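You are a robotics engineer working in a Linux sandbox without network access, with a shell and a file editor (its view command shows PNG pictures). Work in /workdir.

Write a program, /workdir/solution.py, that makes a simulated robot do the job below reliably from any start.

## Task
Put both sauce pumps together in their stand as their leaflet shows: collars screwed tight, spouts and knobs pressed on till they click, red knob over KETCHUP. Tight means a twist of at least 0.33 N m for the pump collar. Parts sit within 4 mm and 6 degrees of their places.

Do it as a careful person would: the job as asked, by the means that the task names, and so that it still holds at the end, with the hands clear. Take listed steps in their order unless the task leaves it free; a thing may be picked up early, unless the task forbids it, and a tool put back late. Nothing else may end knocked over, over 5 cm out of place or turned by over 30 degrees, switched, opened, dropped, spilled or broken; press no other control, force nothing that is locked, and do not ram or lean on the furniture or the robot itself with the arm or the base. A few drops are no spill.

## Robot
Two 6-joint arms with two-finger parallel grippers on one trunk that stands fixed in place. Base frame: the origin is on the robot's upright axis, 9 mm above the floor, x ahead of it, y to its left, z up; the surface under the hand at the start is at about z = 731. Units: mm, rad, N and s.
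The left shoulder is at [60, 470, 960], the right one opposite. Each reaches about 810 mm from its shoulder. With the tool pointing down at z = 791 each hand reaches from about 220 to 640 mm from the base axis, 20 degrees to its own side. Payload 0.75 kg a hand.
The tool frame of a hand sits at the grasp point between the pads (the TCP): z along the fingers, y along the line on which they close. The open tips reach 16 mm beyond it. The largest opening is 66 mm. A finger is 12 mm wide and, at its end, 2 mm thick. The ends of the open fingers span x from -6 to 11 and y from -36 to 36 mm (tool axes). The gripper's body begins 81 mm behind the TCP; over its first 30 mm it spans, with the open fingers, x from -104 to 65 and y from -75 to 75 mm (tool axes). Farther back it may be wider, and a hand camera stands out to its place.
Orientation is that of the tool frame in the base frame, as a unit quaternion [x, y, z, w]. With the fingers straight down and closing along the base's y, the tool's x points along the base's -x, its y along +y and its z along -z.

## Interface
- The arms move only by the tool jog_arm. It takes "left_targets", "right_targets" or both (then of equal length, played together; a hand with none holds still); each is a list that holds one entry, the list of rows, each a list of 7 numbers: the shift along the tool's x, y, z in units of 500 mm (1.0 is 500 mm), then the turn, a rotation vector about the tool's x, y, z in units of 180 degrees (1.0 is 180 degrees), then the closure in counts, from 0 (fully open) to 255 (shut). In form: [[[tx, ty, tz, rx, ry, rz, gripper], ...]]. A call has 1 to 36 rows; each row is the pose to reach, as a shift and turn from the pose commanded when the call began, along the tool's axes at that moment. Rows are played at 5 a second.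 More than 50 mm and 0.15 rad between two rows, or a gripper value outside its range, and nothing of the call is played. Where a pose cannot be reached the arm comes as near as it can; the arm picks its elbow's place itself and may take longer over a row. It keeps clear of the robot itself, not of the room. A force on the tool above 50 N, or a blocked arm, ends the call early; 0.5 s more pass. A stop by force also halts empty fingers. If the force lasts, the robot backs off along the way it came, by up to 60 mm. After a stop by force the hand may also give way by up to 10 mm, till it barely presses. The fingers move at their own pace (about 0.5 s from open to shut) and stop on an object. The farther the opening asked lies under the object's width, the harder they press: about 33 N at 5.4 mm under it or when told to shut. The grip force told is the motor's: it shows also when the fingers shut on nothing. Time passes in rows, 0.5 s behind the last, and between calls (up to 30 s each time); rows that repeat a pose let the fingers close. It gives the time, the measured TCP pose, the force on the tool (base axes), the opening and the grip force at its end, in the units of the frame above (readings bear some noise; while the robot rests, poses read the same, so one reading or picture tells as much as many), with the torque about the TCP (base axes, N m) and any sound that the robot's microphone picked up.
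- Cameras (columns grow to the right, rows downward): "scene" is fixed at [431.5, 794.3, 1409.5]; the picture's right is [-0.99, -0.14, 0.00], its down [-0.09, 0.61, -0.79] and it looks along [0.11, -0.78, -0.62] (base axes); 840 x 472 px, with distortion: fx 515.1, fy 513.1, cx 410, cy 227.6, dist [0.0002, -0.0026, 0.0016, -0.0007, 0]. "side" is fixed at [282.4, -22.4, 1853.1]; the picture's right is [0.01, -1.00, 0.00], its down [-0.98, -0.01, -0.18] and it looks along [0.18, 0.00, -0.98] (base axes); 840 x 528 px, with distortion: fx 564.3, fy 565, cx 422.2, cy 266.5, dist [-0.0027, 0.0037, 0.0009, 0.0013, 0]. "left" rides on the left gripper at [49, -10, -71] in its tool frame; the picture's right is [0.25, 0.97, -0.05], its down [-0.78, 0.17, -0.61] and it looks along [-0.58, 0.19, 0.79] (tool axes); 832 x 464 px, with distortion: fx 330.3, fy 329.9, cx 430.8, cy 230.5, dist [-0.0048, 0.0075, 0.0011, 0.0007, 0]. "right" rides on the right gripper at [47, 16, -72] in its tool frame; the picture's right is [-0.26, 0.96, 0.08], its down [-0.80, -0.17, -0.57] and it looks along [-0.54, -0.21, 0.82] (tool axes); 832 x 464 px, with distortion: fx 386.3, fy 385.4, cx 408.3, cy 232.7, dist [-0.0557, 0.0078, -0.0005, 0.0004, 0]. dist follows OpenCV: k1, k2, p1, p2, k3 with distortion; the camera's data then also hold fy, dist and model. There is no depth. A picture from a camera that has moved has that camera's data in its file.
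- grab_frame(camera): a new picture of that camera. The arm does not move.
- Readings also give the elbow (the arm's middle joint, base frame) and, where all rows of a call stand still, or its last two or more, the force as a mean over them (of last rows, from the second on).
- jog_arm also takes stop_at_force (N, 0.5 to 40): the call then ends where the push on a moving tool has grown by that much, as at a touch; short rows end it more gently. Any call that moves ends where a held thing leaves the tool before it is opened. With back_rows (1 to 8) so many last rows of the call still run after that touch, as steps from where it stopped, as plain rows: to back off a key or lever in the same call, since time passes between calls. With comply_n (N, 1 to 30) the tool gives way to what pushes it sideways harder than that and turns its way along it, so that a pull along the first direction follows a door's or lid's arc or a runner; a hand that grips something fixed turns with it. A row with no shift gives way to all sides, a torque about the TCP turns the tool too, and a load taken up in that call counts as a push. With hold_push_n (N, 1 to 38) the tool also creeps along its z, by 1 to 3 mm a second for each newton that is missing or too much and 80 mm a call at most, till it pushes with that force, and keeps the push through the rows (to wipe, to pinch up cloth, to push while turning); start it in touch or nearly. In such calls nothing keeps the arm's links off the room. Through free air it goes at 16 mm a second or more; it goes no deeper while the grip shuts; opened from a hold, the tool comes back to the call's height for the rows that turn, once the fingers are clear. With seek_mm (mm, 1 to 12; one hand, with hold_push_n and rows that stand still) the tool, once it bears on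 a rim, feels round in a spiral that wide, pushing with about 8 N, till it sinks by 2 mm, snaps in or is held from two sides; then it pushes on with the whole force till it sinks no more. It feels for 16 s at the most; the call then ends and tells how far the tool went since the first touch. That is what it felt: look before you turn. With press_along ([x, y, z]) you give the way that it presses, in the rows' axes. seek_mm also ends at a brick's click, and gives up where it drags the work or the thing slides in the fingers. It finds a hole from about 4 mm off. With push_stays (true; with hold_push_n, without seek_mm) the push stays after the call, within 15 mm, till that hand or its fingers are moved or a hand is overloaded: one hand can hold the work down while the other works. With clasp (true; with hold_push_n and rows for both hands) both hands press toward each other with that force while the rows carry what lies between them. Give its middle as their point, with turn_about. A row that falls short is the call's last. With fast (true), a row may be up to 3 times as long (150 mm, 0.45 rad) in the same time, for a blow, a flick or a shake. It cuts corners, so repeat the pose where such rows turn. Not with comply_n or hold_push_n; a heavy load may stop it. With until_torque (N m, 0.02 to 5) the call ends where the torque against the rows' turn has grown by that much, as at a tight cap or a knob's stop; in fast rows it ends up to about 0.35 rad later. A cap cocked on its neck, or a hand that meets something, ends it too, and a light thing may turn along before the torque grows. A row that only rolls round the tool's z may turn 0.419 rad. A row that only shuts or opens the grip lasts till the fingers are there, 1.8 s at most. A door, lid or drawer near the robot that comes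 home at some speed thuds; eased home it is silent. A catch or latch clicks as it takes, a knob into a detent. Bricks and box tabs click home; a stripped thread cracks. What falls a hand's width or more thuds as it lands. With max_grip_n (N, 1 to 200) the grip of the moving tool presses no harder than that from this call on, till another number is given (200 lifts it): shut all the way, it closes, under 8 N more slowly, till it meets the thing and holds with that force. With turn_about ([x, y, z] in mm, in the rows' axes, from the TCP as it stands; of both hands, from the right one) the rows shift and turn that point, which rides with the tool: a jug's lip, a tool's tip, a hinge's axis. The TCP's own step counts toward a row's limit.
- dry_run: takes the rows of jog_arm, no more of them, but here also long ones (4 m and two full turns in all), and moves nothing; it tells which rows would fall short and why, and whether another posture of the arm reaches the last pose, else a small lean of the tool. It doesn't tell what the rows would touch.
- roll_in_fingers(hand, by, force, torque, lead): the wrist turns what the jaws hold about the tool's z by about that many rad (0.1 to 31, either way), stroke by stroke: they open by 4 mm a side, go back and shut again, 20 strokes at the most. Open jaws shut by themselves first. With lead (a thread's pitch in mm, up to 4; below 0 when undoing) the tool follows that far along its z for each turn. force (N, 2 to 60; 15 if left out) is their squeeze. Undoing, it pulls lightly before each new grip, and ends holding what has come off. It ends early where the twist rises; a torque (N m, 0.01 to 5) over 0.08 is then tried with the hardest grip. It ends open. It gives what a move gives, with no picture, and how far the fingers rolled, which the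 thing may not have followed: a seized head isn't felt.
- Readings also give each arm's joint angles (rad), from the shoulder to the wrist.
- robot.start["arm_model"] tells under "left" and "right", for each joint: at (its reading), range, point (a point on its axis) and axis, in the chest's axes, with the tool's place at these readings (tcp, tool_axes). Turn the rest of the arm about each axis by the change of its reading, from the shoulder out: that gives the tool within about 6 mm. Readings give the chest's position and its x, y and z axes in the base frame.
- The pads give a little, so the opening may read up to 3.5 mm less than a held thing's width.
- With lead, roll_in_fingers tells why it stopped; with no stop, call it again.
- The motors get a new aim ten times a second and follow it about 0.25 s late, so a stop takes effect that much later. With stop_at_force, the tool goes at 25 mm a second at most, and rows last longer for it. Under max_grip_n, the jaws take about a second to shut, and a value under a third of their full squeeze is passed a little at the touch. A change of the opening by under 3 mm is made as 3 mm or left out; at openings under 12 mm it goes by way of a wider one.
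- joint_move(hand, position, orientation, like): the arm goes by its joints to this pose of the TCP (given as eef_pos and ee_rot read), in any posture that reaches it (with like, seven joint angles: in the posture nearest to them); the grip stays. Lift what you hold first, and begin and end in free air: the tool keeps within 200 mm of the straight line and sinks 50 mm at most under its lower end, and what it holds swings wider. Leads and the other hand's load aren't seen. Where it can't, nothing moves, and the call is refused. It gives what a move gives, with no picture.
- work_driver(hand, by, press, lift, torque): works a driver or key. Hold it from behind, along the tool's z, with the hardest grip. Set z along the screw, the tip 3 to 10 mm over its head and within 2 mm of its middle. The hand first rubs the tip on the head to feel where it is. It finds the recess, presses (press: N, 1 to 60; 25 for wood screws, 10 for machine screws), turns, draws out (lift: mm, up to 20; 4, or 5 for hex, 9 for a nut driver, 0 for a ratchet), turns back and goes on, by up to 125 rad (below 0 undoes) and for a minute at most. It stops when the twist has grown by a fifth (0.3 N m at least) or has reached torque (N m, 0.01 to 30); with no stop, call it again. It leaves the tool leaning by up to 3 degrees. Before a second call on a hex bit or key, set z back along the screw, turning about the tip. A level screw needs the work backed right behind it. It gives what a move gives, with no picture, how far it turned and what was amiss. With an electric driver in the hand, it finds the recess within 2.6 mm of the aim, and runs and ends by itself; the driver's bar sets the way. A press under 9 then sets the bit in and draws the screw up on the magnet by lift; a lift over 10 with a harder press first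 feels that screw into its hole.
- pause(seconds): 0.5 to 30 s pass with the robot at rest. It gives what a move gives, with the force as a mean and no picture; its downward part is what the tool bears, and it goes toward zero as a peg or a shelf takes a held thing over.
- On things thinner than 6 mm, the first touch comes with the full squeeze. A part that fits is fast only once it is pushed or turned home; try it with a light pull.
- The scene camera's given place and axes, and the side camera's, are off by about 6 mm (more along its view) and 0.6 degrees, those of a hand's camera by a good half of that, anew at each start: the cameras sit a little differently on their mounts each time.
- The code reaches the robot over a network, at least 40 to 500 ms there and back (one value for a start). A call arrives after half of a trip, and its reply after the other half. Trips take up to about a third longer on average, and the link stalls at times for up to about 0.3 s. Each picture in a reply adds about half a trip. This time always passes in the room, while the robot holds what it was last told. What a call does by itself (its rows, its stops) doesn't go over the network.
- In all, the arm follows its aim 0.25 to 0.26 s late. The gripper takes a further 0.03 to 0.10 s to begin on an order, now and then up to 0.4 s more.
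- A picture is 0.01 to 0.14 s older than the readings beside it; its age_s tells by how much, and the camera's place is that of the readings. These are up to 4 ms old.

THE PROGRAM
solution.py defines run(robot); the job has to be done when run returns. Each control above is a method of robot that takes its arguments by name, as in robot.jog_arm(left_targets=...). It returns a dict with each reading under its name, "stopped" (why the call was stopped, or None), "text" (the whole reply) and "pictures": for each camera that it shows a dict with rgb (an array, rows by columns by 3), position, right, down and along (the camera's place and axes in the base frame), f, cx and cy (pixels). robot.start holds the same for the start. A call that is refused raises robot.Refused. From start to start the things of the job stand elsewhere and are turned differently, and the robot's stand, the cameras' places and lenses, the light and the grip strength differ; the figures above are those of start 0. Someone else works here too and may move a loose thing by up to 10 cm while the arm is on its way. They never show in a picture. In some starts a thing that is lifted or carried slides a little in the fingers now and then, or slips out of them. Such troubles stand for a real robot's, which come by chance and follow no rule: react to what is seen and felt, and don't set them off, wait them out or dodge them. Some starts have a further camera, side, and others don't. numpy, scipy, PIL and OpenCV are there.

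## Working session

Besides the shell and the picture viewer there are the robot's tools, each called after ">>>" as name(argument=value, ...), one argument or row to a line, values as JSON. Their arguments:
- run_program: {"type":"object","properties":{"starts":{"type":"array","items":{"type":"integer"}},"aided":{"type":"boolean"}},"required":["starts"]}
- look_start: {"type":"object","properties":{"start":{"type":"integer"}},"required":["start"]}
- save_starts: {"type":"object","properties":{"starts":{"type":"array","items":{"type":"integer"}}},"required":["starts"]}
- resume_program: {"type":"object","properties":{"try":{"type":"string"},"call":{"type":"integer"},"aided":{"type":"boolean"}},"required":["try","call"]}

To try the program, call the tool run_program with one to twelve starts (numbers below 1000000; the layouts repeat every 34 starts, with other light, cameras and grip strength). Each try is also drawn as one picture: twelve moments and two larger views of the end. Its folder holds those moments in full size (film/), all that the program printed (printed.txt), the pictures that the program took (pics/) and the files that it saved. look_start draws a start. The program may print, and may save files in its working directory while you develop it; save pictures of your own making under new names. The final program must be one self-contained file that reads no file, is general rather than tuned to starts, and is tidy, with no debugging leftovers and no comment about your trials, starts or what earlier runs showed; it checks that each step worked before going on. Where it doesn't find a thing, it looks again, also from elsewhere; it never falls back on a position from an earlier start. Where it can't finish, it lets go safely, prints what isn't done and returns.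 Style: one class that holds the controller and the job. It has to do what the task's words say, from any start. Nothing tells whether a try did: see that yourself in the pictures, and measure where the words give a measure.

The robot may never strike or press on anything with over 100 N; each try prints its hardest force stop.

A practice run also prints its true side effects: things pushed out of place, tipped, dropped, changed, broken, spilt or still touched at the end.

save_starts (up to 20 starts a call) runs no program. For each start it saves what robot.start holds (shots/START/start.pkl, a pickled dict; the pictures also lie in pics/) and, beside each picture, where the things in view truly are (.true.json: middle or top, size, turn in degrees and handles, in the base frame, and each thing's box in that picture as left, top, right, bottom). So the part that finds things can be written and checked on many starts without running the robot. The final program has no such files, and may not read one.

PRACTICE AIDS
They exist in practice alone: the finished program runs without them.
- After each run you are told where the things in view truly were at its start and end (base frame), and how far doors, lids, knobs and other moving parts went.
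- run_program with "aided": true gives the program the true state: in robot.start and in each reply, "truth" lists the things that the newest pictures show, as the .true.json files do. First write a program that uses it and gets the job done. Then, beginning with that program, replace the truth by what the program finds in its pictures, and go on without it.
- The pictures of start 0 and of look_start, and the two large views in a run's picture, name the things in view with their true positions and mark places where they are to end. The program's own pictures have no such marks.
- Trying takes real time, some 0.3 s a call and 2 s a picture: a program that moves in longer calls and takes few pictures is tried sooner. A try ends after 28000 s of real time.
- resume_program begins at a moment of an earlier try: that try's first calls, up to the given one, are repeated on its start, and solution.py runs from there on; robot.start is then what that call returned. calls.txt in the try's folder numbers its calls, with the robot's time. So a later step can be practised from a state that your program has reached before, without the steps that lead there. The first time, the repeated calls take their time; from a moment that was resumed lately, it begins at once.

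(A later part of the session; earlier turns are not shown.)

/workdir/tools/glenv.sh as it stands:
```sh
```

```bash
cd /workdir && . tools/env.sh && cat dev.json && wc -l code/*.py
```

```text
{"minutes":40,"patience":220,"states":["030_start215/state_0591_screw.pkl"],"script":"tools/x_screw.py"}
   318 code/a_geom.py
   117 code/b_sight.py
   108 code/c_arms.py
   215 code/d_parts.py
   391 code/e_know.py
   248 code/f_move.py
   103 code/g_plan.py
   712 code/h_job.py
     5 code/z_end.py
  2217 total
```

```bash
cd /workdir && cat code/h_job.py
```

```text
    # ---------------------------------------------------------------------------------------------- finding

    def find_stand(self, pictures):
        """Places the stand by the pictures, then each camera by the stand."""
        tops = []
        for picture in pictures.values():
            view, C = develop(self.net, picture), camera_pose(picture)
            rays = rays_through(view, *np.nonzero((view.labels == L.rim) | (view.labels == L.well))) @ C[:3, :3].T
            points = C[:3, 3] + rays * (830 - C[2, 3]) / rays[:, 2:]
            tops.append(points[self.random.random(len(rays)) < (norm(points - C[:3, 3]) / view.focal / 2) ** 2])
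        tops = np.concatenate(tops)
        tops = tops[norm(tops[:, :2]) < 900]
        if len(tops) < 50:
            return False
        self.mat.T = pose(at=np.median(tops, 0) - 80 * Z)
        self.loosen(self.mat, (.03, .03, 5, 20, 20, 10))
        return any([self.take_in({name: pictures[name]}) for name in sorted(pictures, reverse=True)])

    def look_from(self, arms, point, rise, nearest):
        """Takes a view of a point with the first of some hands that can get one."""
        for arm in arms:
            if self.watch(arm, point, rise=rise, nearest=nearest):
                return self.look(arm.hand)

    def look_round(self, arm):
        """Takes views of a hand's side of the table, and behind the stand once it is known what stands in the way."""
        for x, y, z in ((-170, 70, 30), (10, 190, 30), (-160, 300, 30), (-20, 380, 30), (85, 50, 8))[:4 + self.surveyed]:
            self.look_from([arm], apply(self.mat.T, (x, y * SIDE[arm.hand], z)), 35 + z, 160 + 4 * z)

    def survey(self):
        """Finds the stand and all the parts."""
        if not self.find_stand(self.pictures(*self.cameras)):
            for arm in self.arms:
                self.drive(arm, joint_line([self.angles(arm), self.angles(arm) - [0, .1, 0, 0, .1, 0]]))
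            raise RuntimeError("the stand is not to be seen")
        for arm in self.arms:
            self.look_round(arm)
        for kind in sorted(KINDS.values(), key=lambda kind: -kind.shape.radius):
            for _ in kind.bays:
                self.find(self.add_part(kind, np.zeros(6)), self.views)
        self.ketchup = max((1, -1), key=lambda side: self.redness(self.stand, L.ketchup, side))
        self.surveyed = True
        return True

    def seek(self, part):
        """Looks for a part round its last place, all over the table and closely at each hint; tells whether it plainly shows."""
        def by_distance(T):
            return sorted(self.arms, key=lambda arm: norm(self.in_world(self.mat, T)[:3, 3] - arm.shoulder))

        def fit_near(T, distance):
            (near, far), point = by_distance(T), apply(self.in_world(self.mat, T), part.kind.shape.middle)
            self.look_from([near, far], point, 65, distance)
            if self.find(part, self.views[-1:]):
                point = apply(self.pose_of(part), part.kind.shape.middle)
                self.look_from([far, near], point, 40, 160 + part.kind.shape.radius)
                self.find(part, self.views[-2:])
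            return part.fit

        was, part.known, part.doubted, self.views = part.T, False, False, []
        self.look(*(name for name in self.cameras if name not in HANDS))
        if fit_near(was, 300) > PLAIN:
            return True
        for arm in [None] + by_distance(was):
            if arm:
                self.look_round(arm)
            if self.find(part, self.views) > PLAIN:
                return True
            part.known = False
            hints = [poses[0] for poses in self.guesses(part.kind, self.views) if len(poses)]
            if any(fit_near(T, 160 + 1.3 * part.kind.shape.radius) for T in hints[:2]):
                return part.fit > PLAIN
        return self.find(part, self.views) > PLAIN

    # --------------------------------------------------------------------------------------------- handling

    def surround(self, arm, part, holds, number):
        """Brings the fingers round a part for one of its grips; gives the tool's pose."""
        jaws = holds.jaws[[number]]
        planned = self.holds(arm, part, self.pose_of(part)[None], self.grips_of(holds)[[number]], jaws, 35)[1][0, 0]
        part.missed += [planned] * (part.bay is None)
        return self.approach(arm, part, planned, jaws)

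    def approach(self, arm, part, planned, jaws):
        """Takes the tool to a planned pose at a part, as corrected by what the hand's camera sees; gives that pose."""
        kind, grip = part.kind, inverse(self.pose_of(part)) @ planned
        (arm.opening, arm.grasp), arm.jaws = jaws[0] * self.scale, jaws
        self.make_room(arm, self.reach(arm, planned[None], np.zeros(6))[0])
        self.travel(arm, self.reach(arm, backed(planned, 45), np.zeros(6))[0])
        for back in (16, 0):
            if part.bay is None:
                self.lay(part, 1 + back / 8)
            else:
                self.stir(part)
            part.known = self.inspect(part, arm.hand) or part.bay is not None
            tool = nearest_like(kind, self.pose_of(part), planned @ inverse(grip), self.scale) @ grip
            if not part.known or span(tool, planned, 50) > 9:
                raise RuntimeError(f"the {kind.name} has moved")
            free = np.isfinite(self.crowding(tool[None], jaws, self.obstacles(part), lenient=True)[0])
            if not (free and self.close_in(arm, backed(tool, back), 1.3 + back / 12)):
                raise RuntimeError(f"the way to the {kind.name} is blocked")
        return tool

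    def pick(self, arm, part, number):
        """Takes a part with one of its grips and lifts it."""
        tool = self.surround(arm, part, part.kind.holds, number)
        slip = gap(np.eye(4), inverse(self.pose_of(arm.tool)) @ tool) * [0, 1, 0, 1, 0, 1]
        self.open_to(arm, 0)
        arm.held, arm.tries, part.parent = part, 0, arm.tool
        part.T = nudged(np.eye(4), slip) @ inverse(self.grips_of(part.kind.holds)[number])
        self.loosen(part, (1.3, 4, 1.3, 1.3, .6, 1.3))
        self.check_grip(arm)
        self.glide(arm, shifted(tool, 35 * Z))
        self.get_clear(arm, -3)
        self.check_held(arm, arm.hand)

    def grips_well(self, arm):
        return max(arm.grasp - 5, .6) < arm.width < arm.grasp + 3

    def check_grip(self, arm):
        if not self.grips_well(arm):
            raise RuntimeError(f"the {arm.held.kind.name} is not in the grip")

    def check_held(self, arm, *cameras):
        self.check_grip(arm)
        was = inverse(arm.held.T)
        if not self.inspect(arm.held, *cameras) or norm((inverse(arm.held.T) - was)[:3, 3]) > 15:
            raise RuntimeError(f"the {arm.held.kind.name} has slid in the grip")

    def withdraw(self, arm):
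        """Opens the hand and draws it back."""
        arm.held, arm.squeeze = None, FULL_SQUEEZE
        self.open_to(arm, max(arm.jaws[0, 0] * self.scale, arm.width + 4))
        self.glide(arm, backed(self.pose_of(arm.tool), 42))

    def get_clear(self, arm, wanted):
        """Draws a hand back, or straight up if it holds a part, until it has the room that is wanted."""
        here = self.pose_of(arm.tool)
        ways = np.array([shifted(here, by * Z) if arm.held else backed(here, by / 2) for by in range(0, 101, 20)])
        room = self.room(ways, self.load(arm), self.obstacles(), 40).min(0).clip(None, wanted)
        best = (room - 99 * (self.reach(arm, ways)[1] < -.05)).argmax()
        if best:
            self.glide(arm, ways[best])

    def carry(self, arm, places, height):
        """Takes the held part to so many mm over the best of some places; gives its pose there and the arm's postures."""
        part = arm.held
        costs, tools = self.holds(arm, part, places, inverse(part.T)[None], arm.jaws, height, lenient=True)
        if not np.isfinite(costs.min()):
            raise RuntimeError(f"the {part.kind.name} sits badly in the hand")
        may_roll = (places[:, 2, 2] < .9) & (part.kind.turns == ROUND)
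        tool = tools[(costs[:, 0] + 10 * may_roll).argmin(), 0]
        postures = self.reach(arm, shifted(tool, np.outer([height, height / 2, 0], Z)), np.zeros(6))[0]
        self.make_room(arm, postures)
        self.travel(arm, postures[0])
        self.blur(part, SLIDING)
        self.check_grip(arm)
        return tool @ part.T, postures

    def set_down(self, arm, spots):
        """Lays the held part down on the best of some spots; the hand rises out of the way of a part that is to topple."""
        part, kind = arm.held, arm.held.kind
        spot = self.carry(arm, spots, 26)[0]
        if kind.name == "spout" and spot[2, 2] > .9:
            holder = self.landmarks[4 if self.in_frame(self.mat, spot)[1, 3] > 0 else 9]
            self.lower_in(arm, Record(kind=kind, bay=0, host=holder, T=self.in_frame(self.mat, spot)))
        else:
            self.inspect(part, arm.hand)
            self.close_in(arm, nearest_like(kind, spot, self.pose_of(part), self.scale) @ inverse(part.T), 2, 6)
        self.hang(part, self.mat, (3, 3, 3, 2, 2, 2))
        self.withdraw(arm)
        if (kind.rests[:, 2, :3] @ spot[2, :3]).max() < .95:
            part.known = False
            return self.glide(arm, shifted(self.pose_of(arm.tool), 1.2 * kind.shape.radius * Z), 7)
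        part.known = self.inspect(part, arm.hand) and arm.tries < 3
        self.lay(part, 1)

    def recover(self):
        """After trouble, lets go of what the hands do not hold well and draws them out of tight places."""
        self.troubled = True
        for arm in self.arms:
            part, here = arm.held, self.pose_of(arm.tool)
            if part and not self.grips_well(arm):
                if arm.width > 1.2 and here[2, 3] > self.mat.T[2, 3] + 25 and self.inspect(part, arm.hand):
                    arm.grasp = arm.width
                else:
                    self.hang(part, self.mat, np.zeros(6))
                    part.T, part.known, arm.held = shifted(part.T, -part.T[2, 3] * Z), False, None
            if arm.opening == 0 and not arm.held:
                self.withdraw(arm)
            else:
                self.get_clear(arm, 8)

    # ------------------------------------------------------------------------------------------- assembling

    def berth(self, kind, bay):
        """Where a kind of part belongs in a bay: the part that takes it, and its pose there."""
        return Record(kind=kind, bay=bay, host=self.seated.get((kind.host, bay), self.stand), T=pose(at=kind.seat * [1, bay, 1]))

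    def over(self, berth, height=0):
        """The pose of a part on its way in, so many mm over its berth.

        High up, a collar goes by the top of the plunger. The grate leans, to leave room for a finger at the stand's wall.
        """
        kind, aside = berth.kind, np.zeros(3)
        T = self.in_world(berth.host, shifted(berth.T, kind.mouth * Z))
        T = pose(aligning(T[:3, 2], self.mat.T[:3, 2]) @ T[:3, :3], T[:3, 3])
        if kind.name == "collar":
            top = self.in_world(self.seated["plunger", berth.bay], pose(at=73 * Z))
            aside = (inverse(T) @ top)[:3, 3] * [1, 1, 0] * np.interp(height, [24, 34], [0, 1])
        T = T @ pose(at=aside + (height - kind.mouth) * self.scale * Z)
        return T @ swung(np.eye(4), about(Y, -20 * DEG), -21.5 * self.scale * X) if kind.name == "grate" else T

    def stir(self, frame):
        """Allows for the play of a seated part and of those that it sits in."""
        while frame is not self.mat:
            rocking = .1 * (frame.parent is not self.mat)
            self.blur(frame, (rocking, rocking, .5, .5, .5, rocking))
            frame = frame.parent

    def onlookers(self, arm, point, postures, rise=30):
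        """The cameras for an arm's work at a point: its own, and the other hand's if that can be brought to bear."""
        watched = norm(point - arm.other.shoulder) < 900 and self.watch(arm.other, point, postures, rise)
        return [arm.hand, arm.other.hand] if watched else [arm.hand]

    def lower_in(self, arm, berth):
        """Lines the held part up over a berth and lowers it in, a push fit only into the mouth; gives the cameras used.

        A single camera judges distance poorly, so further attempts then aim nearer to it and farther from it.
        """
        part, kind, tight = arm.held, berth.kind, berth.bay and berth.kind.force

        def goal(height):
            return nearest_like(kind, shifted(self.over(berth, height), aside), planned @ part.T, self.scale)

        def tool_at(height):
            return goal(height) @ inverse(part.T)

        def miss(height):
            return gap(self.pose_of(part), goal(height))[3:]

        def has_entered(height):
            self.blur(part, SLIDING)
            self.check_held(arm, *cameras)
            return apply(self.pose_of(part) - goal(height), kind.shape.V[kind.shape.V[:, 2] < 2])[:, 2].max() < 3.3

        def coax(height):
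            self.wiggle(arm, shifted(self.pose_of(arm.tool), miss(height).clip(-5, 5)))
            if tight and miss(height)[2] < -1.5:
                self.press(arm, shifted(self.pose_of(arm.tool), miss(height)), kind.force)

        def enter(mouth, attempt):
            sight = unit((self.pose_of(part) - self.pose_of(self.cameras[arm.hand]))[:3, 3] * [1, 1, 0])
            aside[:] = sight * (0, -4, 4)[attempt] * (len(cameras) == 1)
            for _ in range(3):
                self.close_in(arm, tool_at(mouth + 4), 1)
                held_up = miss(mouth + 4)[2] < -8
                self.check_held(arm, *cameras)
                if held_up and miss(mouth + 4)[2] < -8:
                    raise RuntimeError(f"something lies in the way of the {kind.name}")
                if norm(miss(mouth + 4)[:2]) < 1.2:
                    break
            height = max(mouth - 7, kind.drop)
            self.glide(arm, tool_at(height), 3)
            if miss(height)[2] > -3.5 and (kind.name == "ball" or mouth < 11 and attempt or has_entered(height)):
                return True
            coax(height)
            return has_entered(height)

        def sink(height):
            for wiggles in range(3):
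                if wiggles:
                    self.wiggle(arm, tool_at(height + max(-miss(height)[2] - 5, 0)))
                if self.close_in(arm, tool_at(height), 2, 7):
                    break
            if norm(miss(height)[:2]) > 5:
                raise RuntimeError(f"the {kind.name} is pushed aside")

        place, postures = self.carry(arm, self.over(berth, kind.drop)[None], kind.mouth - kind.drop + 14)
        planned, aside = place @ inverse(part.T), np.zeros(3)
        cameras = self.onlookers(arm, self.over(berth, kind.mouth)[:3, 3], postures, 30 if berth.bay else 55)
        self.stir(berth.host)
        self.check_held(arm, *cameras)
        for mouth in (kind.mouth - 23, 22.3) if kind.name == "collar" else (kind.mouth,):
            if not any(enter(mouth, attempt) for attempt in range(3)):
< truncated lines 285-443 >
.../ ([DEG] + [1] * 3))
            return arm.moment[2]

        def wrench(start):
            twists = []
            while len(twists) < (8 if max(twists, default=0) > .22 else 3) and max(twists, default=0) < VERY_TIGHT:
                twists.append(sweep(start, start - 2.5 * DEG, FULL_SQUEEZE))
                start -= 2.5 * DEG
            return start, max(twists) > TIGHT

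        arm.opening, arm.jaws = 58 * self.scale, np.array([[58, 48.6]])
        middle = np.clip(np.arctan2(*(pivot - arm.shoulder)[1::-1]), last + 15 * DEG, first - 10 * DEG)
        self.make_room(arm, self.reach(arm, tool_at(np.linspace(first, last, 5)), BENT)[0])
        self.travel(arm, self.reach(arm, backed(tool_at(middle), 30), BENT)[0])
        self.look(arm.hand)
        pivot, azimuth, turned, heights, stalled, tight = self.pose_of(collar)[:3, 3], middle, 0, {}, False, False
        self.close_in(arm, tool_at(middle), 1.3)
        while turned < 10 * np.pi and not tight:
            heights[turned] = height()
            if height() < 2.2:
                first, last = min(first, middle + 36 * DEG), max(last, middle - 30 * DEG)
            sweep(azimuth, first)
            twist, azimuth, turned = sweep(first, last, 24 if stalled else 12), last, turned + first - last
            strain = twist + norm(gap(tool_at(last), self.pose_of(arm.tool))[3:5]) / 30
            self.stir(collar.parent)
            self.loosen(collar, (1, 1, 0, .5, .5, 1.2))
            self.look(arm.hand)
            pivot[2] = self.pose_of(collar)[2, 3]
            stalled = any(turned - then > 2.5 and was - height() < .45 for then, was in heights.items())
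            self.robot.say("collar", round(turned / 2 / np.pi, 2), collar.T[:3, 3] - collar.kind.seat, self.pose_of(collar)[:3, 3] - pivot, collar.fit, "stand", self.stand.T[:2, 3], round(heading(self.stand.T) / DEG, 1))
            if height() < 3 and (stalled or strain > .17 + .06 * height()):
                sweep(last, middle + 10 * DEG)
                azimuth, tight = wrench(middle + 10 * DEG)
        self.withdraw(arm)
        self.loosen(self.stand, (0, 0, 2, 3, 3, 0), .5)
        self.loosen(collar, (1.5, 1.5, 0, .7, .7, 2))
        self.check_seat(collar, arm.hand)
        collar.home = tight and height() < 3

    def choose(self, berth):
        """The loose part for a berth: one that already lies on it, else the one on its side, or the knob in its colour.

        A ball or spring that was lost right over the barrel and shows nowhere has fallen in.
        """
        def distance(part):
            return norm((self.pose_of(part) - self.over(berth))[:2, 3])

        def merit(part):
            if berth.kind.name == "knob":
                return (part.red if part.known else .3) * berth.bay * self.ketchup
            return part.known, distance(part) < 50, part.T[1, 3] * berth.bay

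        parts = self.loose(berth.kind.name)
        for part in parts:
            if not part.known:
                may_be_in = berth.kind.name in HIDDEN and distance(part) < 12
                if not self.seek(part) and may_be_in:
                    part.T, part.known = self.in_frame(self.mat, self.over(berth)), True
        part = max(parts, key=merit)
        if not part.known or any(other.picks and not other.known for other in parts):
            raise RuntimeError(f"the {berth.kind.name} is not to be seen")
        return part

    def neighbour(self, part, poses, within):
        """The other loose part that comes nearest to a part at some poses, if within so many mm."""
        others = [other for other in self.parts[1:] if other.parent is self.mat and other.known and other is not part
                  and other.misses < 2 and other.picks < 5]
        gaps = [self.clearance(part, poses, [(other.shape, self.pose_of(other), self.scale)], within) for other in others]
        return others[np.argmin(gaps)] if min(gaps, default=within) < within else None

    def in_the_way(self, part, berth):
        return self.neighbour(part, np.array([self.over(berth, height) for height in (0, berth.kind.mouth)]), 8)

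    def hindrance(self, part, goals, cost):
        """A loose part, if any, without which it costs far less to take a part to one of some poses."""
        other = self.neighbour(part, np.r_[self.pose_of(part)[None], goals[:1]], 70)
        if not other:
            return None
        other.known = False
        found = other if self.plan(part, goals, 6).cost < min(cost - 15, 60) else self.hindrance(part, goals, cost)
        other.known = True
        return found

    def nudge(self, part, points, ways):
        """Pushes a part with the shut fingers by the first of some ways, each through a point, that a hand can go."""
        azimuth, tilt, roll, rise = np.mgrid[-120:121:20, 10:51:8, -90:91:20, 0:4:3.5].reshape(4, -1)
        leans = pose(tool_axes(azimuth * DEG, tilt * DEG) @ about(Z, roll * DEG), np.outer(rise, Z)) @ pose(at=-TIPS)
        shut = np.zeros((len(leans), 2))
        for point, way in zip(points, ways * [1, 1, 0]):
            short = np.full(len(leans), 150.)
            for _ in range(15):
                tools = shifted(leans, point - np.outer(short, unit(way)))
                room = self.room(tools, hand_balls(0), [(part.shape, self.pose_of(part), self.scale)], 30).min(0)
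                short -= room - 2
            way = way + 2 * unit(way)
            costs = ([self.strain(arm, tools, 35) for arm in self.arms] + np.where(short > 0, short / 2 + rise, np.inf)
                     + self.crowding(tools, shut, self.obstacles(), lenient=True)
                     + self.crowding(shifted(tools, way), shut, self.obstacles(part)))
            if np.isfinite(costs.min()):
                hand, number = np.unravel_index(costs.argmin(), costs.shape)
                self.push_along(self.arms[hand], self.approach(self.arms[hand], part, tools[number], shut[:1]), way)
                part.known = False
                return True
        return False

    def push_along(self, arm, tool, way):
        """Moves the tool on against a light load, but not against a jam, and then draws it back."""
        lag = np.zeros(3)
        for share in np.linspace(0, 1, int(norm(way) / 15) + 2)[1:].repeat(2):
            if norm(lag) < 10:
                lag = self.glide(arm, shifted(tool, share * way + lag), 3)[3:]
        self.glide(arm, backed(shifted(self.pose_of(arm.tool), -3 * unit(way)), 42))

    def edge_in(self, part, berth):
        """Nudges a grate that lies on the rim of its pan toward its place, first by its sides and then by its ends."""
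        home = self.in_world(berth.host, berth.T)
        W = nearest_like(part.kind, self.pose_of(part), home)
        faces, aside = np.array([X, X, -X, -X, Y, -Y]), np.outer([45, -45, 45, -45, 0, 0], Y)
        points, outward = (faces * (21.5, 94.5, 0) + aside + 11 * Z) * self.scale, faces @ W[:3, :3].T
        out = (apply(W - home, (points + aside) * [1, 1, 0]) * outward * [1, 1, 0]).sum(1)
        urge = np.r_[out[:4] + 99 * (out[:4] > 2.5), out[4:] * (out[:4].max() < 6)]
        worst = [k for k in np.argsort(-urge) if urge[k] > 1.5]
        return self.nudge(part, apply(W, points[worst]), -outward[worst] * out[worst, None])

    def shove(self, part):
        """Nudges a part that no grip can take toward more room, and rather toward the robot and away from the stand."""
        W, length = self.pose_of(part), 20 + part.kind.shape.radius / 3
        ways = about(Z, np.arange(12) * 30 * DEG) @ self.mat.T[:3, 0]
        things = [thing for thing in self.obstacles(part) if thing[0] != "ground"]
        room = [sum(self.clearance(part, shifted(W, share * length * way + 4 * Z)[None], things, 40)
                    for share in (.3, .6, 1, 2)) for way in ways]
        wish = 10 * (unit((W - self.mat.T)[:3, 3]) - X)
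        best = np.argsort(self.random.normal(0, 2, len(ways)) - ways @ wish - room)[:7]
        return self.nudge(part, [apply(W, part.kind.shape.middle)] * len(best), ways[best] * length)

    def take(self, part, goals):
        """Picks a part up with the grip that suits its way to one of some poses, or else what hinders that."""
        part.picks, part.misses = part.picks + 1, part.misses + 1
        plan, tipped = self.plan(part, goals, 2 + 2 * part.picks), None
        other = plan.cost > 30 and self.hindrance(part, goals, plan.cost)
        if other:
            return self.take(other, self.spots(other))
        if not np.isfinite(plan.cost) and part.T[2, 2] < .6:
            tipped = self.spots(part, tipped=True)
            plan = self.plan(part, tipped, 99)
        if not np.isfinite(plan.cost):
            if part.misses > 1 and self.shove(part):
                return None
            part.known = False
            raise RuntimeError(f"the {part.kind.name} cannot be reached")
        plan.arm.spots = tipped if plan.spot is None else plan.spot[None]
        widths = part.kind.holds.jaws[:, 1]
        part.shunned += (part.misses > 1) * 3 * ((widths == widths[plan.grip]) + self.random.random(len(widths)))
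        self.pick(plan.arm, part, plan.grip)
        part.misses, part.missed, part.shunned = 0, [], 0

    def fetch(self, berth):
        """Picks up the part for a berth, unless it turns out to lie there; first, what lies in the way."""
        part, kind = self.choose(berth), berth.kind
        T, part.clicks, self.wanted = self.pose_in(berth, part), self.clicks, part
        if T is not None:
            part.home = kind.proud < 3
            return self.seat(part, berth, T)
        for other in self.parts[1:]:
            if self.troubled and other.doubted and other.bay is None and other is not part:
                self.seek(other)
        self.troubled = False
        if kind.name == "grate" and part.T[2, 2] > .9 and (np.abs(part.T[:2, 3] - TRAY_X * X[:2]) < (18, 60)).all():
            if self.edge_in(part, berth):
                return None
        other = self.in_the_way(part, berth) or part.misses > 2 and self.neighbour(part, self.pose_of(part)[None], 35)
        return self.take(other, self.spots(other)) if other else self.take(part, self.over(berth, kind.drop)[None])

    def loose(self, name):
        return [part for part in self.parts if part.shape == name and part.bay is None]

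    def free_ball(self):
        """One step toward getting a ball out from behind the stand, where no hand reaches; tells whether none is there.

        It is nudged along with the foot of a barrel, which can be done only until the lids are on.
        """
        arm = max(self.arms, key=lambda arm: bool(arm.held))
        for part in self.loose("ball") + self.loose("barrel"):
            if not part.known:
                self.persist(3, self.seek, part)
        ball = next((ball for ball in self.loose("ball") if ball.known and ball.T[0, 3] > 55 and abs(ball.T[1, 3]) < 128), None)
        if arm.held and (not ball or arm.held.shape != "barrel" or arm.spots is not None or arm.tries > 2):
            arm.tries += 1
            return self.set_down(arm, self.spots(arm.held) if arm.spots is None or arm.tries > 2 else arm.spots)
        if not ball:
            return True
        way = unit((np.array([85, np.copysign(170, ball.T[1, 3]), 0]) - ball.T[:3, 3]) * [1, 1, 0])
        start, end = (self.in_world(self.mat, pose(at=np.maximum(ball.T[:3, 3] + by * way, (78, -999, 5.5)))) for by in (-32, 5))
        if not arm.held:
            return self.take(min(self.loose("barrel"), key=lambda part: (part.misses, norm(part.T[:3, 3] - ball.T[:3, 3]))), start[None])
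        arm.tries += 1
        place, postures = self.carry(arm, start[None], 45)
        cameras = self.onlookers(arm, self.pose_of(ball)[:3, 3] + 8 * Z, postures, 40)
        self.check_held(arm, *cameras)
        tool = nearest_like(arm.held.kind, place, self.pose_of(arm.held)) @ inverse(arm.held.T)
        self.close_in(arm, tool, 1.5, 7)
        self.glide(arm, shifted(tool, (end - start)[:3, 3]), 2.5)
        self.glide(arm, shifted(tool, 45 * Z))
        arm.tries = 0
        self.look(*self.cameras)
        self.find(ball, self.views[-len(self.cameras):])
        return False

    def advance(self, berth):
        """One step toward having a part home in a berth, from the state that things are in; tells whether it is home."""
        kind, key = berth.kind, (berth.kind.name, berth.bay)
        part, place = self.seated.get(key), self.over(berth, kind.mouth)[:3, 3]
        arm = min(self.arms, key=lambda arm: (not arm.held, norm(place - arm.shoulder)))
        if arm.held:
            arm.tries += 1
            if arm.tries > 2 or arm.held is not self.wanted or self.in_the_way(arm.held, berth):
                self.set_down(arm, self.spots(arm.held))
            elif arm.spots is None:
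                self.insert(arm, berth)
            else:
                self.set_down(arm, arm.spots)
        elif not part:
            self.fetch(berth)
        elif kind.name == "collar":
            self.screw(part)
        elif kind.pushes and self.clicks == part.clicks:
            self.push_home(part)
        elif self.watch(arm, place, rise=50):
            self.check_seat(part, arm.hand)
        return key in self.seated and self.seated[key].home

    def leave(self):
        """Lays down what the hands still hold and takes them clear."""
        for arm in self.arms:
            if arm.held:
                self.set_down(arm, self.spots(arm.held))
            self.park(arm)
        return True

    def persist(self, times, step, *arguments):
        """Repeats a step until it tells that it is done, clearing up after each trouble, unless the same one keeps coming."""
        troubles, met = (RuntimeError, ValueError, self.robot.Refused), []
        for _ in range(times):
            try:
                if step(*arguments):
                    return True
            except troubles as trouble:
                print("Trouble:", str(trouble)[:80])
                with contextlib.suppress(*troubles):
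                    self.recover()
                met.append(str(trouble))
                if met.count(met[-1]) > 9:
                    break
        return False

    def steps(self):
        """The kinds of part and their bays, in the leaflet's order."""
        return [(kind, bay) for kind in KINDS.values() for bay in sorted(kind.bays, key=lambda bay: bay * self.mat.T[1, 3])]

    def put_in(self, kind, bay):
        if kind.name == "lid" and len(self.loose("lid")) == 2:
            self.persist(24, self.free_ball)
        return self.persist(30, self.advance, self.berth(kind, bay))

    def run(self):
        ready = self.persist(4, self.survey)
        left = list(itertools.dropwhile(lambda step: ready and self.put_in(*step), self.steps()))
        if ready and not self.persist(4, self.leave):
            print("The hands could not be taken clear.")
        print("Not done: " + ", ".join(kind.name for kind, _ in left) if left else "Both pumps are put together.")
```

```bash
cd /workdir && sed -n 283,446p code/h_job.py
```

```text
        for mouth in (kind.mouth - 23, 22.3) if kind.name == "collar" else (kind.mouth,):
            if not any(enter(mouth, attempt) for attempt in range(3)):
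                raise RuntimeError(f"the {kind.name} does not go in")
        if not tight:
            for height in [mouth - 20] * (mouth - kind.drop > 40) + [kind.drop]:
                sink(height)
        return cameras

    def insert(self, arm, berth):
        """Puts the held part in; a push fit is pressed at least hard enough to stay."""
        part, kind = arm.held, berth.kind
        part.clicks = self.clicks
        cameras = self.lower_in(arm, berth)
        way, arm.held = gap(self.pose_of(part), self.over(berth, kind.drop))[3:], None
        self.seat(part, berth, self.in_frame(berth.host, self.pose_of(part)))
        self.loosen(part, (1.5, 1.5, 2, 1, 1, 3))
        tool = self.point_ahead(arm, part, cameras)
        part.T = shifted(berth.T, kind.drop * Z * (kind.proud > 3))
        self.loosen(part, (2, 2, 3, 1, 1, 3))
        if kind.force:
            self.press(arm, shifted(tool, way), kind.force)
        self.set_upright(arm, part, cameras)
        self.withdraw(arm)
        self.blur(part, (0, 0, 0, 0, 0, 4 * (kind.name == "plunger")))
        self.check_seat(part, *cameras)

    def point_ahead(self, arm, part, cameras):
        """Turns a spout that the hand holds in its socket to the front; gives the tool's pose that also sets it upright."""
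        tool = self.pose_of(arm.tool)
        for _ in range(3 * (part.kind.name == "spout")):
            self.blur(part, (1.5, 1.5, 4, .3, .3, .5))
            self.inspect(part, *cameras)
            W = self.pose_of(part)
            off = np.mean([heading(self.in_frame(frame, W)) for frame in (part.parent, self.stand)])
            righting = about(Z, -off) @ aligning(W[:3, 2], self.pose_of(part.parent)[:3, 2])
            tool = swung(self.pose_of(arm.tool), righting, apply(W, 7 * Z))
            self.robot.say("point_ahead", round(off / DEG, 1), gap(np.eye(4), part.T)[:2] / DEG, part.fit)
            if abs(off) < 1.5 * DEG:
                break
            self.glide(arm, tool, 2)
            part.T = pose(at=part.T[:3, 3])
        return tool

    def set_upright(self, arm, part, cameras):
        """Draws the rod of a plunger over the middle of its barrel, while a push keeps the barrel from tipping."""
        tool, aside = self.pose_of(arm.tool), np.zeros(3)
        for _ in range(4 * (part.kind.name == "plunger")):
            self.stir(part.parent)
            self.blur(part, (2, 2, 0, .3, .3, .5))
            self.inspect(part, *cameras)
            lean = (self.pose_of(part) - self.mat.T)[:3, 2]
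            self.robot.say("set_upright", lean / DEG, part.fit)
            if norm(lean) < 2 * DEG:
                break
            aside = np.clip(aside - 52 * lean, -8, 8)
            for force in (14, 0):
                self.glide(arm, shifted(tool, aside), 2, -force * Z)

    def seat(self, part, berth, T):
        part.T, part.parent, part.bay, part.known = T, berth.host, berth.bay, True
        self.seated[berth.kind.name, berth.bay] = part

    def pose_in(self, berth, part):
        """The pose of a part in the host of a berth, if it lies there; else None."""
        kind = berth.kind
        T, level = nearest_like(kind, self.in_frame(berth.host, self.pose_of(part)), berth.T), pose(at=min(kind.mouth, 2 * kind.shape.middle[2]) * Z * (not kind.pushes))
        miss = gap(berth.T @ level, T @ level)
        self.robot.say("pose_in", kind.name, miss / ([DEG] * 3 + [1] * 3), part.fit)
        straight = norm(miss[:2]) < (16 if kind.proud > 3 else 4) * DEG and abs(miss[2]) < (20 if kind.proud > 3 else 6) * DEG
        return T if straight and norm(miss[3:5]) < (3.4 if kind.name == "pan" else 4.5) and -6 < miss[5] < kind.proud else None

    def check_seat(self, part, *cameras):
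        """Makes sure that a part lies in its berth; what is hidden in the barrel must not show anywhere near."""
        kind, berth = part.kind, self.berth(part.kind, part.bay)
        self.stir(berth.host)
        shows = self.inspect(part, *cameras)
        if kind.name in HIDDEN:
            astray = (self.find(part, self.views[-len(cameras):]) > PLAIN
                      and norm((self.pose_of(part) - self.over(berth, kind.mouth))[:3, 3]) < 150)
            T = self.pose_in(berth, part) if astray else berth.T
        else:
            T = self.pose_in(berth, part) if shows or self.find(part, self.views[-len(cameras):]) else None
        if T is None:
            self.hang(part, self.mat, (2, 2, 2, 1, 1, 1))
            self.seated.pop((kind.name, part.bay)).bay = None
            raise RuntimeError(f"the {kind.name} is not in its place")
        part.T, part.parent, part.known = T, berth.host, True
        part.home = {"plunger": T[2, 3] - kind.seat[2] < 2, "collar": False}.get(kind.name, not kind.pushes or self.clicks > part.clicks)

    def press(self, arm, home, most):
        """Pushes the tool down to a pose, harder whenever it is held up, until a click is heard or the push is at its most."""
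        def height():
            return (self.pose_of(arm.tool) - home)[2, 3]

        clicks, force = self.clicks, 3
        while self.clicks == clicks and height() > 0 and force <= most:
            was = height()
            self.glide(arm, shifted(home, (was - 3) * Z), 3, -force * Z)
            force += 4 * (was - height() < 2)
        easing = np.outer(np.r_[force - 8:0:-5, 0, 0], -Z)
        self.drive(arm, self.trace(arm, [shifted(home, height() * Z)] * len(easing)), easing)

    def push_home(self, part):
        """Presses a push fit that has been put in: a plunger down on its spring, the others until they click."""
        kind, pushes = part.kind, part.kind.pushes
        places = np.array([self.pose_of(part), self.over(self.berth(kind, part.bay), -5)])
        costs = [self.holds(arm, part, places, self.grips_of(pushes), pushes.jaws, 35)[0] for arm in self.arms]
        costs = [(now + then.clip(None, 30)) / 2 + pushes.costs for now, then in costs]
        if not np.isfinite(np.min(costs)):
            raise RuntimeError(f"the {kind.name} cannot be reached")
        hand, number = np.unravel_index(np.argmin(costs), np.shape(costs))
        arm = self.arms[hand]
        tool, cameras = self.surround(arm, part, pushes, number), [arm.hand]
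        if kind.name == "spout":
            cameras = self.onlookers(arm, self.pose_of(part)[:3, 3] + 30 * Z, self.reach(arm, np.array([tool, backed(tool, 42)]))[0])
        self.open_to(arm, 0)
        if arm.grasp and not self.grips_well(arm):
            raise RuntimeError(f"the {kind.name} is not in the grip")
        tool = self.point_ahead(arm, part, cameras)
        self.press(arm, shifted(tool, (kind.seat[2] - part.T[2, 3] - 8) * Z), 43)
        self.set_upright(arm, part, cameras)
        self.withdraw(arm)
        self.loosen(part, (2, 2, 2, .7, .7, 3))
        self.check_seat(part, *cameras)

    def widest_swing(self, collar):
        """The arm, the grip and the first and last azimuth of the widest swing round a collar's axis."""
        axis, found = pose(at=self.over(self.berth(collar.kind, collar.bay), 4)[:3, 3]), []
        for arm, (tips, *_) in itertools.product(self.arms, grips((0, 0, 15), 0, tilts=range(20, 91, 5), beyond=10, play=0)):
            grip = stretched(tips, self.scale) @ pose(at=-TIPS)
            azimuths = np.arctan2(*(axis[:3, 3] - arm.shoulder)[1::-1]) + np.arange(70, -71, -4) * DEG
            tools = axis @ pose(about(Z, azimuths)) @ grip
            q, margin = self.reach(arm, tools, BENT)
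            room = self.room(shifted(tools, -4 * Z), hand_balls(58 * self.scale), self.obstacles(collar), 9).min(0)
            ends = np.flatnonzero(np.diff(np.r_[False, (margin > .02) & (q[:, 4] > .27) & (room > 2), False]))
            found += [(b - a + q[a:b, 4].min(), Record(arm=arm, grip=grip, first=azimuths[a], last=azimuths[b - 1]))
                      for a, b in ends.reshape(-1, 2) if b - a > 4]
        if not found:
            raise RuntimeError("the collar cannot be reached")
        return max(found, key=lambda swing: swing[0])[1]

    def screw(self, collar):
        """Turns a collar down, stroke by stroke, until it is tight.

        It is run down with so light a grip that the fingers slide at the thread's end, before the stand would turn along.
        When it resists or sinks no more, the full grip turns it by small steps and the twist is read after each.
        """
        swing, pivot = self.widest_swing(collar), self.pose_of(collar)[:3, 3]
        arm, first, last = swing.arm, swing.first, swing.last

        def tool_at(azimuth):
            return pose(about(Z, azimuth), pivot) @ swing.grip

        def height():
            return collar.T[2, 3] - collar.kind.seat[2]

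        def sweep(start, end, squeeze=0):
            arm.opening, arm.squeeze = 0 if squeeze else 58 * self.scale, squeeze or FULL_SQUEEZE
            self.drive(arm, self.trace(arm, tool_at(start + (end - start) * eased(abs(end - start) / .115))),
                       -2 * Z if squeeze else None)
            self.robot.say("sweep", round((end - start) / DEG), squeeze, arm.moment[2], arm.force, arm.width, gap(tool_at(end), self.pose_of(arm.tool))[2:] / ([DEG] + [1] * 3))
            return arm.moment[2]

        def wrench(start):
```

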